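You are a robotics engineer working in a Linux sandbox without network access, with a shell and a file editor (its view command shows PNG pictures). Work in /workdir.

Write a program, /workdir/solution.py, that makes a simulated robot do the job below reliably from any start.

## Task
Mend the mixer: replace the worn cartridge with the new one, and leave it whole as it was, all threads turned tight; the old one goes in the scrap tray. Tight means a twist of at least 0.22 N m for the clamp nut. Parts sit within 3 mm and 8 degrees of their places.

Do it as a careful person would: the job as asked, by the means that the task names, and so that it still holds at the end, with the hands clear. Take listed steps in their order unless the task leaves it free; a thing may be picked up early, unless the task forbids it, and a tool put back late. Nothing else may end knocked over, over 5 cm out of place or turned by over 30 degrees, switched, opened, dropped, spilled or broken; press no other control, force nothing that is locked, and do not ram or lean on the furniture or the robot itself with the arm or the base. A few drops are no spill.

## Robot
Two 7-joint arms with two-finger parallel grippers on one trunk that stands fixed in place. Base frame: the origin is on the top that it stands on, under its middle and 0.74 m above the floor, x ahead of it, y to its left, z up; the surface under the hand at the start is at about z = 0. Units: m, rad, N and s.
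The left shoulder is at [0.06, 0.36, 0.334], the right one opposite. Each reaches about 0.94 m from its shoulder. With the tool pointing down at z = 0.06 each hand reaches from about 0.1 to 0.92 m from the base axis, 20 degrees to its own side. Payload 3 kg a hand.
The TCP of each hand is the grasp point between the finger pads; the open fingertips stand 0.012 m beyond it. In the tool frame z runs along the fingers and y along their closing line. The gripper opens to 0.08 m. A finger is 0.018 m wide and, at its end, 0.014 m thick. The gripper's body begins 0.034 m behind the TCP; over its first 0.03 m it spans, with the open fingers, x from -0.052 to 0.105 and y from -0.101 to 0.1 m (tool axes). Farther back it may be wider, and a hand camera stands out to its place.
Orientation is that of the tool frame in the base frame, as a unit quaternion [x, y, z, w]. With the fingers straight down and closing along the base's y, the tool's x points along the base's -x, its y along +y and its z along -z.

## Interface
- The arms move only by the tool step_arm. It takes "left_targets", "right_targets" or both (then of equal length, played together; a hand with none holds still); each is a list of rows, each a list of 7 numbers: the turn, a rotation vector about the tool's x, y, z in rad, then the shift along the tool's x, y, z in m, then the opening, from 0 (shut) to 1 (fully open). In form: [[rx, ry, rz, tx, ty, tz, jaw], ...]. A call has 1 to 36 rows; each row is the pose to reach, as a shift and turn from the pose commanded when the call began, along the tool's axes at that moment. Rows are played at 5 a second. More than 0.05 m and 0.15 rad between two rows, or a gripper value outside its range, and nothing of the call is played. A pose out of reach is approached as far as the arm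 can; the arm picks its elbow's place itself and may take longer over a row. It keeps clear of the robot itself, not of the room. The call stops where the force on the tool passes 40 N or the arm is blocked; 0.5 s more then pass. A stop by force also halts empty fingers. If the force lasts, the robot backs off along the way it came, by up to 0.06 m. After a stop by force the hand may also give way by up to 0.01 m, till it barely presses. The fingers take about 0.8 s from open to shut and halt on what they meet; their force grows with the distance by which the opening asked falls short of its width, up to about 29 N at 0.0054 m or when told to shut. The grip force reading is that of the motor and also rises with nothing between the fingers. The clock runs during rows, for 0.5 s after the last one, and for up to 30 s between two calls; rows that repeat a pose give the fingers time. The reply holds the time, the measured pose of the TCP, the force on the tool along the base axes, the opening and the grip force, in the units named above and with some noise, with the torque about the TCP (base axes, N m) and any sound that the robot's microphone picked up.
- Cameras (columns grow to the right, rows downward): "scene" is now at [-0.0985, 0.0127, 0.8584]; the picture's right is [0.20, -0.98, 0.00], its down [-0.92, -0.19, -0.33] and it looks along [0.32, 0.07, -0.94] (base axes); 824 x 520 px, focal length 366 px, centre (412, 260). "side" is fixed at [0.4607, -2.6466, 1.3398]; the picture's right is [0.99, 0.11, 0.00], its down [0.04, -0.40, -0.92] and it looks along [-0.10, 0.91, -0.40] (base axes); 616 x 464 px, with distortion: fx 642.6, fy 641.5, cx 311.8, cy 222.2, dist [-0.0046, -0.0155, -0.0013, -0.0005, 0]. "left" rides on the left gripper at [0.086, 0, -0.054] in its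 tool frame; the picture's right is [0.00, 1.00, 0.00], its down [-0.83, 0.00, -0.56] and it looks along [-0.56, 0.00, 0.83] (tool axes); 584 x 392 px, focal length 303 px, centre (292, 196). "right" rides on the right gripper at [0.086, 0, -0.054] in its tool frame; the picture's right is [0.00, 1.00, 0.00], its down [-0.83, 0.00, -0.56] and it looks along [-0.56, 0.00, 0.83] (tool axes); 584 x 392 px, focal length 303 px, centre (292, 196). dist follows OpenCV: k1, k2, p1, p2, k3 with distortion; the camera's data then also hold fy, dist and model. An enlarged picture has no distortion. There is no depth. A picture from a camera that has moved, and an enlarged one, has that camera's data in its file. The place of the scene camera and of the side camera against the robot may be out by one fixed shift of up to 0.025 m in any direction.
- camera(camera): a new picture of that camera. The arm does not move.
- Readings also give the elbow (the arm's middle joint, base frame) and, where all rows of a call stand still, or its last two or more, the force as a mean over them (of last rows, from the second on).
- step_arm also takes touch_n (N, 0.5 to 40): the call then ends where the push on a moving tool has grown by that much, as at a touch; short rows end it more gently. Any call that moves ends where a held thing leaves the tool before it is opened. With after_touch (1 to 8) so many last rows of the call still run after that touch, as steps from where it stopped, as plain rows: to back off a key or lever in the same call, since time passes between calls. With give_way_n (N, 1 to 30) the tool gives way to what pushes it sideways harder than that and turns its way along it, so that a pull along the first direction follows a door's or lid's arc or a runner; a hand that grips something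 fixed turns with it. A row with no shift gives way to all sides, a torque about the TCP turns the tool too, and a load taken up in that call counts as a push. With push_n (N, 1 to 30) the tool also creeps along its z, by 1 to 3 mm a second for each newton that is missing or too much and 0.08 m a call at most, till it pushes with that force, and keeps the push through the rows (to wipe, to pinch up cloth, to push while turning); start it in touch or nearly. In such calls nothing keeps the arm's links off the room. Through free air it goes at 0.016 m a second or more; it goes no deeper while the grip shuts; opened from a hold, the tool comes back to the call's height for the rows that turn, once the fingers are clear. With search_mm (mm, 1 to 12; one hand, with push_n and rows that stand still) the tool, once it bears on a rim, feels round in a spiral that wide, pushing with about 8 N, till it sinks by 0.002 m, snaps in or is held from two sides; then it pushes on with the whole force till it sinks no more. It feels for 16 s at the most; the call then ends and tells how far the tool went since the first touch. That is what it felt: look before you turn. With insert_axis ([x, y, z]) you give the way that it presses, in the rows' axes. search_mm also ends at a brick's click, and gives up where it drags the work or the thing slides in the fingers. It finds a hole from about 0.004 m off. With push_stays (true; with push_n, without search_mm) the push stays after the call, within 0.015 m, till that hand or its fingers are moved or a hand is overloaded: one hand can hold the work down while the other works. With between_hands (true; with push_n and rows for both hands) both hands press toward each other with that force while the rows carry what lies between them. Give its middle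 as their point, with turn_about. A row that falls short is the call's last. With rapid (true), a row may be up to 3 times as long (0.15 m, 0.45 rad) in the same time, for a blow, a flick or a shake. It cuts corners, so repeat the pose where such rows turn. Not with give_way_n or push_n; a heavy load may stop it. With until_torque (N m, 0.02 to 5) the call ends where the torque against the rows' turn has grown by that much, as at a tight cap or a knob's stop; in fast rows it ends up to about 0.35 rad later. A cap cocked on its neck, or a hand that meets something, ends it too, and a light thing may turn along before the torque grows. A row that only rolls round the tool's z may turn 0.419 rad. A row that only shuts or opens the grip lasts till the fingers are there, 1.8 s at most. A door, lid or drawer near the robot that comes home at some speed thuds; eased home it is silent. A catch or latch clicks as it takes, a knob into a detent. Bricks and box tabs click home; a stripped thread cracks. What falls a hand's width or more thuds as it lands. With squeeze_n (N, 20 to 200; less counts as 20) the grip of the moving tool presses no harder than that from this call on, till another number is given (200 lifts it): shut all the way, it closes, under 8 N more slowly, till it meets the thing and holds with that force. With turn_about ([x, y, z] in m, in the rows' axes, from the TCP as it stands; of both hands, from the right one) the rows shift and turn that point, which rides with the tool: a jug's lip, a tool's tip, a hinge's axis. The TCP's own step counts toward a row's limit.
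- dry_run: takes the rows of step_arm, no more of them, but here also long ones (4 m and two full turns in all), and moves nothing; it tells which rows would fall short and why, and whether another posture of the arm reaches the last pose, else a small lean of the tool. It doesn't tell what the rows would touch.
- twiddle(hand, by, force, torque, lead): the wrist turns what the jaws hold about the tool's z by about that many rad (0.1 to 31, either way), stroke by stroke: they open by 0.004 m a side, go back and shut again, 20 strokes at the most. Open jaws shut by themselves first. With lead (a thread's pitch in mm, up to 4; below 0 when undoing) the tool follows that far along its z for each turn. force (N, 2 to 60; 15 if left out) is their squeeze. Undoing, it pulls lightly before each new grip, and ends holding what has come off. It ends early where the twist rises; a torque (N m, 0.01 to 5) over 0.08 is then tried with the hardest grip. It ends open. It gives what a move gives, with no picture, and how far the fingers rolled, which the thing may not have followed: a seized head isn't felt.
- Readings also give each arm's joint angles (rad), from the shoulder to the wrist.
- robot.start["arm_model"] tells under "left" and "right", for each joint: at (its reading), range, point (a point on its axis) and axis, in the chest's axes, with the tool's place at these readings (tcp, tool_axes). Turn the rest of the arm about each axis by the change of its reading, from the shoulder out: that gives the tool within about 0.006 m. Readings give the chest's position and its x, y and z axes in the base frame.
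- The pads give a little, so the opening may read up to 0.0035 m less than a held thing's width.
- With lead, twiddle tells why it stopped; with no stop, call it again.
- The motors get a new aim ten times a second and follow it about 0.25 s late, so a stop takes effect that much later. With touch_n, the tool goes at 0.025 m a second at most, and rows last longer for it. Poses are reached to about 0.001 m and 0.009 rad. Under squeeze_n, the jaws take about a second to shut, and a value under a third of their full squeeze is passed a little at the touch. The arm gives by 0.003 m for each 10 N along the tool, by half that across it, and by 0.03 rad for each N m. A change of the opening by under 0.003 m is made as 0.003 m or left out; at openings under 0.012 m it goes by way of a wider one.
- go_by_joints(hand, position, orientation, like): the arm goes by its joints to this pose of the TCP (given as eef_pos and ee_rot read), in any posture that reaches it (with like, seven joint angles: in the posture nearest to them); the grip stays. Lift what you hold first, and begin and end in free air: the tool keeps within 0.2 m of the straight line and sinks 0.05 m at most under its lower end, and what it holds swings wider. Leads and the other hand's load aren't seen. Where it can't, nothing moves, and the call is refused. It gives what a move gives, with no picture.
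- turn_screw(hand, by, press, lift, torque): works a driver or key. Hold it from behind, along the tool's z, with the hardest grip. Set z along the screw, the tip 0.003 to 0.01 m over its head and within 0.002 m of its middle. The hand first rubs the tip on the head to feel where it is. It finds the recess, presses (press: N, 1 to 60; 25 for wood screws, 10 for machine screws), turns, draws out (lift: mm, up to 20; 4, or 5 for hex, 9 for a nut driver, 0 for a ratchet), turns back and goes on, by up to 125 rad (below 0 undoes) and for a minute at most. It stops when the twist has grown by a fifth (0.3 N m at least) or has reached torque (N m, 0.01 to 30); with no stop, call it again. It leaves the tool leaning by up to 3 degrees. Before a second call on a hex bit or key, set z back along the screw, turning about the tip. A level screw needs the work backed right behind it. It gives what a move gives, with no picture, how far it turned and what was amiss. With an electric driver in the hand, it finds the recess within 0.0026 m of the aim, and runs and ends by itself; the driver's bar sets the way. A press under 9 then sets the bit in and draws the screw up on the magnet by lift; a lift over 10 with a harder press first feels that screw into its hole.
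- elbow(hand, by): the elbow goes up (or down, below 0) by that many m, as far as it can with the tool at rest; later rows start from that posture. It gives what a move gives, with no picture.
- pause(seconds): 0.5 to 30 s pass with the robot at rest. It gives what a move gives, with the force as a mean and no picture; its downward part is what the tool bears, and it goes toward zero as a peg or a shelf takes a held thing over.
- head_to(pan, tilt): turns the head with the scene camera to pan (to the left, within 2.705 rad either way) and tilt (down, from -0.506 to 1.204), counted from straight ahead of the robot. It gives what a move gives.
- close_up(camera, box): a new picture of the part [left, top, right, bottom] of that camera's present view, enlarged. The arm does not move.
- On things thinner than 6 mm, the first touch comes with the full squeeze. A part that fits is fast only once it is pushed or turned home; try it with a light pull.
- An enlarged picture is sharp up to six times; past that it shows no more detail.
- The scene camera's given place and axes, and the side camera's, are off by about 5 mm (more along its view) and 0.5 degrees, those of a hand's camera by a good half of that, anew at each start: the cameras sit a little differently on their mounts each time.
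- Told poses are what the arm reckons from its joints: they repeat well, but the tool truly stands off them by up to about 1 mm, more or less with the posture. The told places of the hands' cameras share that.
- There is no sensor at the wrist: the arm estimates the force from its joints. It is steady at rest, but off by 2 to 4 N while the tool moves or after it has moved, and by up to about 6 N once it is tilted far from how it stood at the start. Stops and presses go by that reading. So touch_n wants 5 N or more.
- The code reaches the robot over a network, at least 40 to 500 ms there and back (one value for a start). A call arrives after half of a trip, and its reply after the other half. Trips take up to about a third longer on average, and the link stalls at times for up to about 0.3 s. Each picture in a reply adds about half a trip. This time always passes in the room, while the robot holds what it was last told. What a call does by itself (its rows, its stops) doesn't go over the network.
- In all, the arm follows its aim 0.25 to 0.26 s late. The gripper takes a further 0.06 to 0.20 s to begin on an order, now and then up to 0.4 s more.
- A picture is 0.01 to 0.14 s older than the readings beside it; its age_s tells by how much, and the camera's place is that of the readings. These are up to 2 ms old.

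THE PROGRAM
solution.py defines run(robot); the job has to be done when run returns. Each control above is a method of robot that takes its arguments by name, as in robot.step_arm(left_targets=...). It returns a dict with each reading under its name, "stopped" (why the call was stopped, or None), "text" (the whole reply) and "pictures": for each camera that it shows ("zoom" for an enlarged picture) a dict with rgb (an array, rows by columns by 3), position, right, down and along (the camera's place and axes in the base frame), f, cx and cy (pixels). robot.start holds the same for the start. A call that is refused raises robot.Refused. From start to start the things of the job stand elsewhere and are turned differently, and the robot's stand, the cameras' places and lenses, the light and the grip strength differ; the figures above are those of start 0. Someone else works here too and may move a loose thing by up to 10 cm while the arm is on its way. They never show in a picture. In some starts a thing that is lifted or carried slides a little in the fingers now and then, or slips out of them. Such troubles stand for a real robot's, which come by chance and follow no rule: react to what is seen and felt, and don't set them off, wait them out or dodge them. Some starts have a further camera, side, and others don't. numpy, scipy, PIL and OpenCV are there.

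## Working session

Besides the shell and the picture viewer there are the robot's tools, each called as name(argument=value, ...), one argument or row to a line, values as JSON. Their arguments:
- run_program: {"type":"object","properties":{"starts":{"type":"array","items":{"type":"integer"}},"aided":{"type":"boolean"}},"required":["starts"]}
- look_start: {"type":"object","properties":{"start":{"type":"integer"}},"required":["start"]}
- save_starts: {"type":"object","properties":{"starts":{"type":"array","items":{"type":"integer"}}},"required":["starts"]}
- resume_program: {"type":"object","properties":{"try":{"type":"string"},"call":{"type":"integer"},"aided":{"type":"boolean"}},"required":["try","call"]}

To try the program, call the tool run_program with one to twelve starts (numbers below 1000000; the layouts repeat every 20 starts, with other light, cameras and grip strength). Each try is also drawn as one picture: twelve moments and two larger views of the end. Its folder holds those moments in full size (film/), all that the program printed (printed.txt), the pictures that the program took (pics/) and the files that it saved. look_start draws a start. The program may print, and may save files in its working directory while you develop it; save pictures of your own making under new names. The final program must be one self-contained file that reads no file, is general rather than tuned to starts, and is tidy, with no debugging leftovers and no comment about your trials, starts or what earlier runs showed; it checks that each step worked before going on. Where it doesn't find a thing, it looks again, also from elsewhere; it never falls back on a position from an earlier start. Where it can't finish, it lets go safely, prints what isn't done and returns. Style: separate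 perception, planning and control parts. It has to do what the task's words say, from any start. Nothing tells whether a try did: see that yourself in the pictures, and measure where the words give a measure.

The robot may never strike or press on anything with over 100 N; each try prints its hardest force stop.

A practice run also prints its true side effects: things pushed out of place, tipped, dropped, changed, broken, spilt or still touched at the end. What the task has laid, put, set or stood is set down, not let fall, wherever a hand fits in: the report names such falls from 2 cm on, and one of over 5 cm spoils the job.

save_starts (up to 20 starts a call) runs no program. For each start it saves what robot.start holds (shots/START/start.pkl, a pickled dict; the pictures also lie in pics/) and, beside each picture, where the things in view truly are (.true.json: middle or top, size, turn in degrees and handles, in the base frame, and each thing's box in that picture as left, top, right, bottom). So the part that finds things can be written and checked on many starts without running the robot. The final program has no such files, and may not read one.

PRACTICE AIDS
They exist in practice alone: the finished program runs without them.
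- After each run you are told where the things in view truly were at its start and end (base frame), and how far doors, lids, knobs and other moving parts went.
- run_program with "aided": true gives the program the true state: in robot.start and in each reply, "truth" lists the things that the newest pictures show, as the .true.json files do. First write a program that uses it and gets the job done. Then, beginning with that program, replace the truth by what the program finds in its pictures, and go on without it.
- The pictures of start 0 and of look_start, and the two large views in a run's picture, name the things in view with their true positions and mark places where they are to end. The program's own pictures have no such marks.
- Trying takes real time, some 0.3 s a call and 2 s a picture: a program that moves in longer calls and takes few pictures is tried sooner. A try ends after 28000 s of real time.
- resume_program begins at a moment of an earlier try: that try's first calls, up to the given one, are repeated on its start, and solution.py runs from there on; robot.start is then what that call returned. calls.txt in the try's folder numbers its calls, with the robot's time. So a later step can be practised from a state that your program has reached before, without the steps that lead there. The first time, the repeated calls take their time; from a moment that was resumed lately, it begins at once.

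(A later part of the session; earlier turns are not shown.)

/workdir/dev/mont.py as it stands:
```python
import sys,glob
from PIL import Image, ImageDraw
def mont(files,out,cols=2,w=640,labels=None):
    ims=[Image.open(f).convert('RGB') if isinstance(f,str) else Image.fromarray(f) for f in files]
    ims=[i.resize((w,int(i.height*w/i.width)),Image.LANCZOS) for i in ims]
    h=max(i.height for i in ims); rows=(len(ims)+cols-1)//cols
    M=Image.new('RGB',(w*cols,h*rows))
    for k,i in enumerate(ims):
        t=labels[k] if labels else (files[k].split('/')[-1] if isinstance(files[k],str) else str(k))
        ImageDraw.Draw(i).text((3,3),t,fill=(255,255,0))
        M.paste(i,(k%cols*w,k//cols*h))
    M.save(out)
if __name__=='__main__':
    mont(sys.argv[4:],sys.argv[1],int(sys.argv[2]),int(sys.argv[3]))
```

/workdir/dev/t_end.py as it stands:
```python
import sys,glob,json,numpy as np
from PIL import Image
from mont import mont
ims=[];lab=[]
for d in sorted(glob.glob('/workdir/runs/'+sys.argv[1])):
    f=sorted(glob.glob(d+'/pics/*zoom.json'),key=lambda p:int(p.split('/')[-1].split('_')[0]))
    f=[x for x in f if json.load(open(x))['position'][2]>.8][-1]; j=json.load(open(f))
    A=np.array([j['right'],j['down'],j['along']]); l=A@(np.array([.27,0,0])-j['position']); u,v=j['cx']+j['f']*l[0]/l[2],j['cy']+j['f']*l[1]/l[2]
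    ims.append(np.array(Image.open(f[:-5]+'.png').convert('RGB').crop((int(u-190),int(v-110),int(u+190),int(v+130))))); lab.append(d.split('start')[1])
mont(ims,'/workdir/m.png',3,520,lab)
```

run_program(
  starts=[172,173,174,175,176,177,178,179,180,181],
)

```text
start 172: the program ran to its end; ended at 891 s after 420 calls; force stops 0; side effects: none; picture: runs/060_start172/film.png
truly, at the start (base frame, m): new cartridge middle [0.152, 0.129, 0.036], turned 9.0 degrees; cover sleeve middle [0.282, 0.1, 0.104], turned -90.0 degrees; mixer lever middle [0.252, 0.1, 0.139], turned -90.0 degrees; scrap tray top [0.192, -0.117, 0.004], turned -115.0 degrees; mixer leaflet middle [0.527, 0.047, 0.133], turned -100.0 degrees
truly, at the end (base frame, m): new cartridge middle [0.281, 0.1, 0.104], turned -92.0 degrees; cover sleeve middle [0.282, 0.1, 0.104], turned -89.0 degrees; mixer lever middle [0.252, 0.1, 0.139], turned -90.0 degrees; worn cartridge middle [0.189, -0.118, 0.04], turned -90.0 degrees; scrap tray top [0.192, -0.117, 0.004], turned -115.0 degrees
trying again: the fingers did not close on the clamp nut
The mixer is whole again, and the worn cartridge is in the scrap tray.

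start 173: the program ran to its end; ended at 742 s after 348 calls; force stops 0; side effects: none; picture: runs/060_start173/film.png
truly, at the start (base frame, m): new cartridge middle [0.333, 0.294, 0.036], turned 132.0 degrees; cover sleeve middle [0.282, 0.15, 0.104], turned -90.0 degrees; mixer lever middle [0.252, 0.15, 0.139], turned -90.0 degrees; scrap tray top [0.337, -0.115, 0.004], turned -117.0 degrees; mixer leaflet middle [0.554, 0.221, 0.133], turned -101.0 degrees
truly, at the end (base frame, m): new cartridge middle [0.281, 0.15, 0.104], turned -90.0 degrees; cover sleeve middle [0.282, 0.15, 0.104], turned -72.0 degrees; mixer lever middle [0.252, 0.15, 0.139], turned -90.0 degrees; worn cartridge middle [0.336, -0.118, 0.04], turned -100.0 degrees; scrap tray top [0.337, -0.115, 0.004], turned -117.0 degrees; mixer leaflet middle [0.554, 0.221, 0.133], turned -101.0 degrees
The mixer is whole again, and the worn cartridge is in the scrap tray.

start 174: the program ran to its end; ended at 813 s after 353 calls; force stops 0; side effects: none; picture: runs/060_start174/film.png
truly, at the start (base frame, m): new cartridge middle [0.262, 0.3, 0.036], turned 29.0 degrees; cover sleeve middle [0.282, 0.15, 0.104], turned -90.0 degrees; mixer lever middle [0.252, 0.15, 0.139], turned -90.0 degrees; scrap tray top [0.304, -0.017, 0.004], turned -74.0 degrees; mixer leaflet middle [0.628, 0.011, 0.133], turned -87.0 degrees; scrap tray middle [0.304, -0.017, 0.014], turned -74.0 degrees
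truly, at the end (base frame, m): new cartridge middle [0.28, 0.151, 0.104], turned -90.0 degrees; cover sleeve middle [0.282, 0.15, 0.104], turned -84.0 degrees; mixer lever middle [0.252, 0.15, 0.139], turned -90.0 degrees; worn cartridge middle [0.301, -0.015, 0.04], turned -85.0 degrees; scrap tray top [0.304, -0.017, 0.004], turned -74.0 degrees
The mixer is whole again, and the worn cartridge is in the scrap tray.

start 175: the program ran to its end; ended at 942 s after 469 calls; force stops 0; side effects: none; picture: runs/060_start175/film.png
truly, at the start (base frame, m): new cartridge middle [0.312, 0.018, 0.036], turned -175.0 degrees; cover sleeve middle [0.232, 0.15, 0.104], turned -90.0 degrees; mixer lever middle [0.202, 0.15, 0.139], turned -90.0 degrees; scrap tray top [0.128, -0.104, 0.004], turned -72.0 degrees; mixer leaflet middle [0.578, 0.202, 0.133], turned -94.0 degrees
truly, at the end (base frame, m): new cartridge middle [0.23, 0.15, 0.104], turned -89.0 degrees; cover sleeve middle [0.232, 0.15, 0.104], turned -88.0 degrees; mixer lever middle [0.202, 0.15, 0.139], turned -90.0 degrees; worn cartridge middle [0.128, -0.105, 0.04], turned -115.0 degrees; scrap tray top [0.128, -0.104, 0.004], turned -72.0 degrees; mixer leaflet middle [0.578, 0.202, 0.133], turned -94.0 degrees
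trying again: a part slipped out of the right hand
trying again: the fingers did not close on the pressure ring
trying again: a part slipped out of the right hand
The mixer is whole again, and the worn cartridge is in the scrap tray.

start 176: the program ran to its end; ended at 970 s after 438 calls; force stops 0; side effects: none; picture: runs/060_start176/film.png
truly, at the start (base frame, m): new cartridge middle [0.075, -0.075, 0.036], turned 115.0 degrees; cover sleeve middle [0.282, 0.0, 0.104], turned -90.0 degrees; mixer lever middle [0.252, 0.0, 0.139], turned -90.0 degrees; scrap tray top [0.385, -0.144, 0.004], turned -105.0 degrees; mixer leaflet middle [0.614, 0.008, 0.133], turned -80.0 degrees; scrap tray middle [0.385, -0.144, 0.014], turned -105.0 degrees
truly, at the end (base frame, m): new cartridge middle [0.281, 0.0, 0.104], turned -90.0 degrees; cover sleeve middle [0.282, 0.0, 0.104], turned -78.0 degrees; mixer lever middle [0.252, 0.0, 0.139], turned -90.0 degrees; worn cartridge middle [0.382, -0.144, 0.04], turned -91.0 degrees; scrap tray top [0.385, -0.144, 0.004], turned -105.0 degrees
trying again: the fingers did not close on the pressure ring
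The mixer is whole again, and the worn cartridge is in the scrap tray.

start 177: the program ran to its end; ended at 1039 s after 400 calls; force stops 0; side effects: none; picture: runs/060_start177/film.png
truly, at the start (base frame, m): new cartridge middle [0.348, 0.272, 0.036], turned 10.0 degrees; cover sleeve middle [0.282, 0.15, 0.104], turned -90.0 degrees; mixer lever middle [0.252, 0.15, 0.139], turned -90.0 degrees; scrap tray top [0.218, -0.137, 0.004], turned -66.0 degrees; mixer leaflet middle [0.511, 0.029, 0.133], turned -82.0 degrees
truly, at the end (base frame, m): new cartridge middle [0.281, 0.15, 0.104], turned -90.0 degrees; cover sleeve middle [0.282, 0.15, 0.104], turned -86.0 degrees; mixer lever middle [0.252, 0.15, 0.139], turned -90.0 degrees; worn cartridge middle [0.219, -0.137, 0.04], turned -130.0 degrees; scrap tray top [0.218, -0.137, 0.004], turned -66.0 degrees
The mixer is whole again, and the worn cartridge is in the scrap tray.

start 178: the program ran to its end; ended at 833 s after 388 calls; force stops 0; side effects: none; picture: runs/060_start178/film.png
truly, at the start (base frame, m): new cartridge middle [0.107, 0.105, 0.036], turned 60.0 degrees; cover sleeve middle [0.282, 0.1, 0.104], turned -90.0 degrees; mixer lever middle [0.252, 0.1, 0.139], turned -90.0 degrees; scrap tray top [0.28, -0.114, 0.004], turned -110.0 degrees; mixer leaflet middle [0.52, 0.159, 0.133], turned -78.0 degrees; scrap tray middle [0.28, -0.114, 0.014], turned -110.0 degrees
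truly, at the end (base frame, m): new cartridge middle [0.281, 0.1, 0.104], turned -90.0 degrees; cover sleeve middle [0.282, 0.1, 0.104], turned -85.0 degrees; mixer lever middle [0.252, 0.1, 0.139], turned -90.0 degrees; worn cartridge middle [0.279, -0.117, 0.04], turned -100.0 degrees; scrap tray top [0.28, -0.114, 0.004], turned -110.0 degrees; mixer leaflet middle [0.52, 0.159, 0.133], turned -78.0 degrees
trying again: the fingers did not close on the pressure ring
The mixer is whole again, and the worn cartridge is in the scrap tray.

start 179: the program ran to its end; ended at 884 s after 438 calls; force stops 1, the hardest at 40 N; side effects: none; picture: runs/060_start179/film.png
truly, at the start (base frame, m): new cartridge middle [0.156, -0.129, 0.036], turned -11.0 degrees; cover sleeve middle [0.282, 0.0, 0.104], turned -90.0 degrees; mixer lever middle [0.252, 0.0, 0.139], turned -90.0 degrees; scrap tray top [0.336, -0.219, 0.004], turned -77.0 degrees; mixer leaflet middle [0.559, 0.023, 0.133], turned -77.0 degrees
truly, at the end (base frame, m): cover sleeve middle [0.282, 0.0, 0.104], turned -84.0 degrees; mixer lever middle [0.252, 0.0, 0.139], turned -90.0 degrees; worn cartridge middle [0.337, -0.218, 0.04], turned -80.0 degrees; scrap tray top [0.336, -0.219, 0.004], turned -77.0 degrees
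The mixer is whole again, and the worn cartridge is in the scrap tray.

start 180: the program ran to its end; ended at 875 s after 407 calls; force stops 0; side effects: none; picture: runs/060_start180/film.png
truly, at the start (base frame, m): new cartridge middle [0.147, 0.134, 0.036], turned 20.0 degrees; cover sleeve middle [0.282, 0.0, 0.104], turned -90.0 degrees; mixer lever middle [0.252, 0.0, 0.139], turned -90.0 degrees; scrap tray top [0.168, -0.143, 0.004], turned -115.0 degrees; mixer leaflet middle [0.551, -0.066, 0.133], turned -91.0 degrees
truly, at the end (base frame, m): new cartridge middle [0.281, 0.0, 0.104], turned -90.0 degrees; cover sleeve middle [0.282, 0.0, 0.104], turned -87.0 degrees; mixer lever middle [0.252, 0.0, 0.139], turned -90.0 degrees; worn cartridge middle [0.168, -0.144, 0.04], turned -115.0 degrees; scrap tray top [0.168, -0.143, 0.004], turned -115.0 degrees
The mixer is whole again, and the worn cartridge is in the scrap tray.

start 181: the program ran to its end; ended at 1022 s after 459 calls; force stops 0; side effects: none; picture: runs/060_start181/film.png
truly, at the start (base frame, m): new cartridge middle [0.174, -0.03, 0.036], turned -22.0 degrees; cover sleeve middle [0.182, 0.1, 0.104], turned -90.0 degrees; mixer lever middle [0.152, 0.1, 0.139], turned -90.0 degrees; scrap tray top [0.101, -0.131, 0.004], turned -89.0 degrees
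truly, at the end (base frame, m): cover sleeve middle [0.182, 0.1, 0.104], turned -98.0 degrees; mixer lever middle [0.152, 0.1, 0.139], turned -90.0 degrees; worn cartridge middle [0.101, -0.13, 0.04], turned -65.0 degrees; scrap tray top [0.101, -0.131, 0.004], turned -89.0 degrees
trying again: a part slipped out of the right hand
The mixer is whole again, and the worn cartridge is in the scrap tray.
```

```bash
cd /workdir; cd dev; python3 t_end.py '059_*'; cp ../m.png ../m59.png; python3 t_end.py '060_*'; cp ../m.png ../m60.png; cd ..; md5sum solution.py runs/060_start181/solution.py; grep -nE "open\(|pickle|truth|imwrite|imread|\.save|TODO|debug|np\.load" solution.py; grep -n "def twiddle" -A16 solution.py; for d in runs/059_* runs/060_*; do echo -n "$(basename $d | cut -c10-):$(grep -c 'slipped' $d/printed.txt)/$(grep -c 'did not close' $d/printed.txt) "; done; echo
```

```text
9b16348b39ade0938c3f738e2f2473f1  solution.py
9b16348b39ade0938c3f738e2f2473f1  runs/060_start181/solution.py
1696:    def twiddle(self, angle, pitch, torque):
1697-        """Turn what is between the fingers along its thread (pitch in mm), with up to this torque.
1698-        Gives the twist at which it stopped, or zero if it went all the way."""
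1699-        stop = self.call("twiddle", hand=self.side, by=angle, force=30, torque=torque,
1700-                         lead=float(np.copysign(pitch, angle)))
1701-        self.jaw = min(1.0, self.opening / FULL_OPENING)
1702-        slipped = re.search(r"at about ([\d.]+) N m", stop)
1703-        return torque if "torque asked for" in stop else float(slipped[1]) if slipped else 0.0
1704-
1705-    def straighten(self):
1706-        """Take the plainest posture on the spot, pointing down with the wrist untwisted."""
1707-        distance, azimuth, height = self.stance[:3]
1708-        tool = tool_at(self.side, [np.clip(distance, 0.36, 0.5), azimuth, height, 0, 0, 0])
1709-        self.call("go_by_joints", hand=self.side, position=[*map(float, tool.origin)],
1710-                  orientation=[*map(float, Rotation.from_matrix(tool.axes).as_quat())],
1711-                  like=[-HANDEDNESS[self.side] * float(azimuth), 0.0, 0.0, 2.5, 0.0, 0.9, 0.0])
1712-
162:0/0 163:1/0 164:0/0 165:0/0 166:1/0 167:1/0 168:1/0 169:0/0 170:0/0 171:0/1 172:0/1 173:0/0 174:0/0 175:2/1 176:0/1 177:0/0 178:0/1 179:0/0 180:0/0 181:1/0 
```

View /workdir/m59.png

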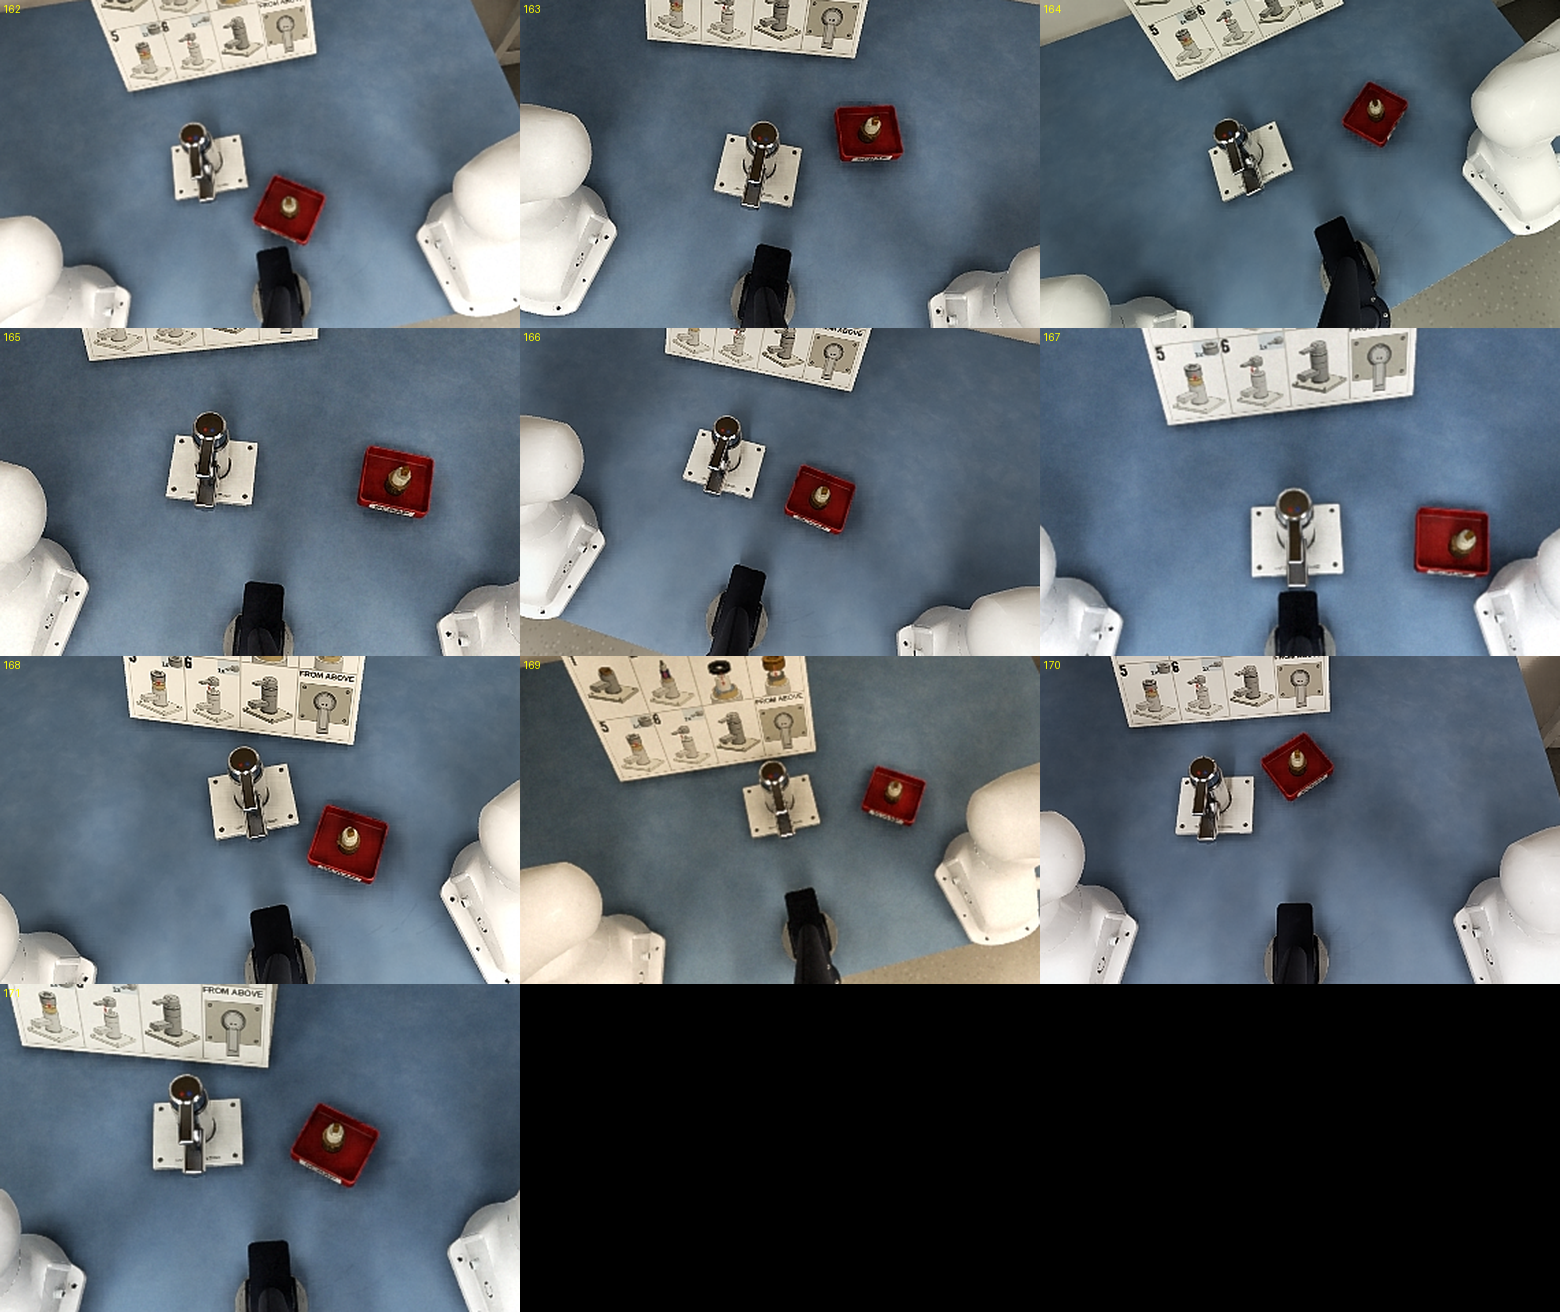

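View /workdir/m60.png

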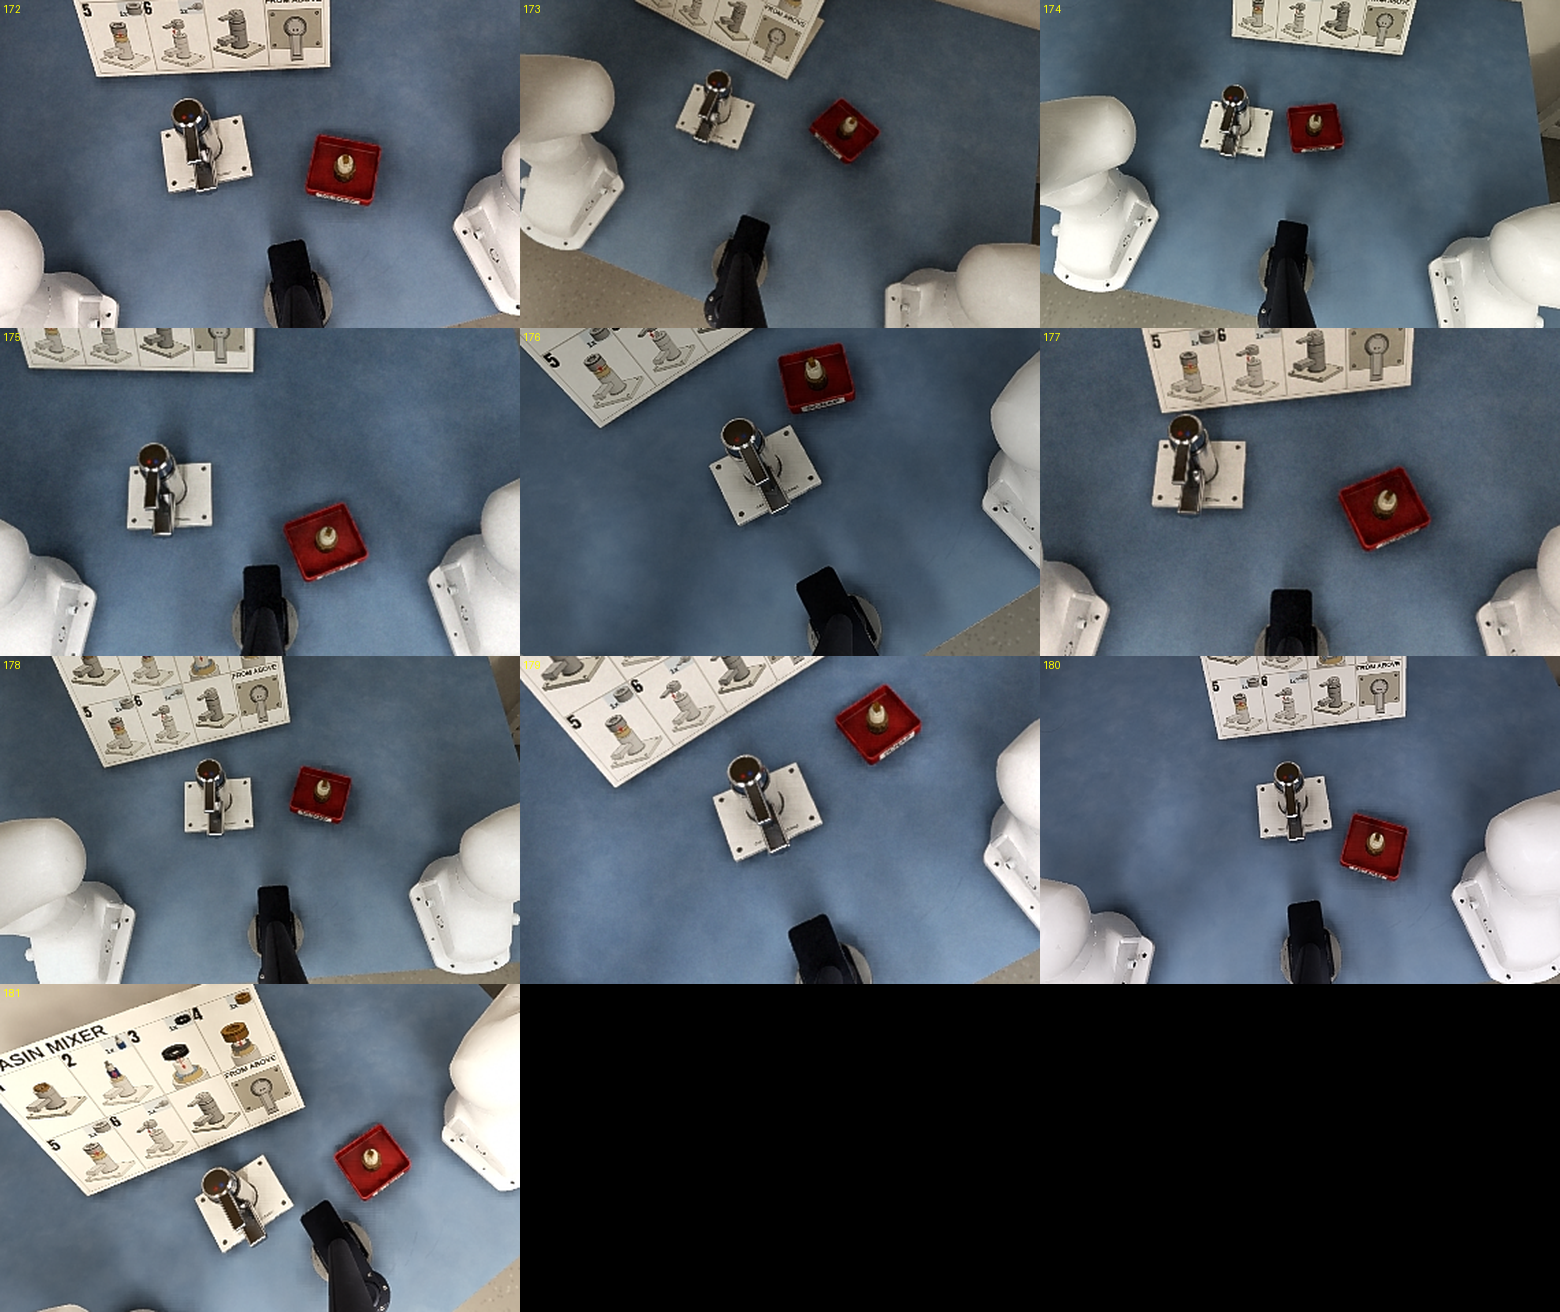

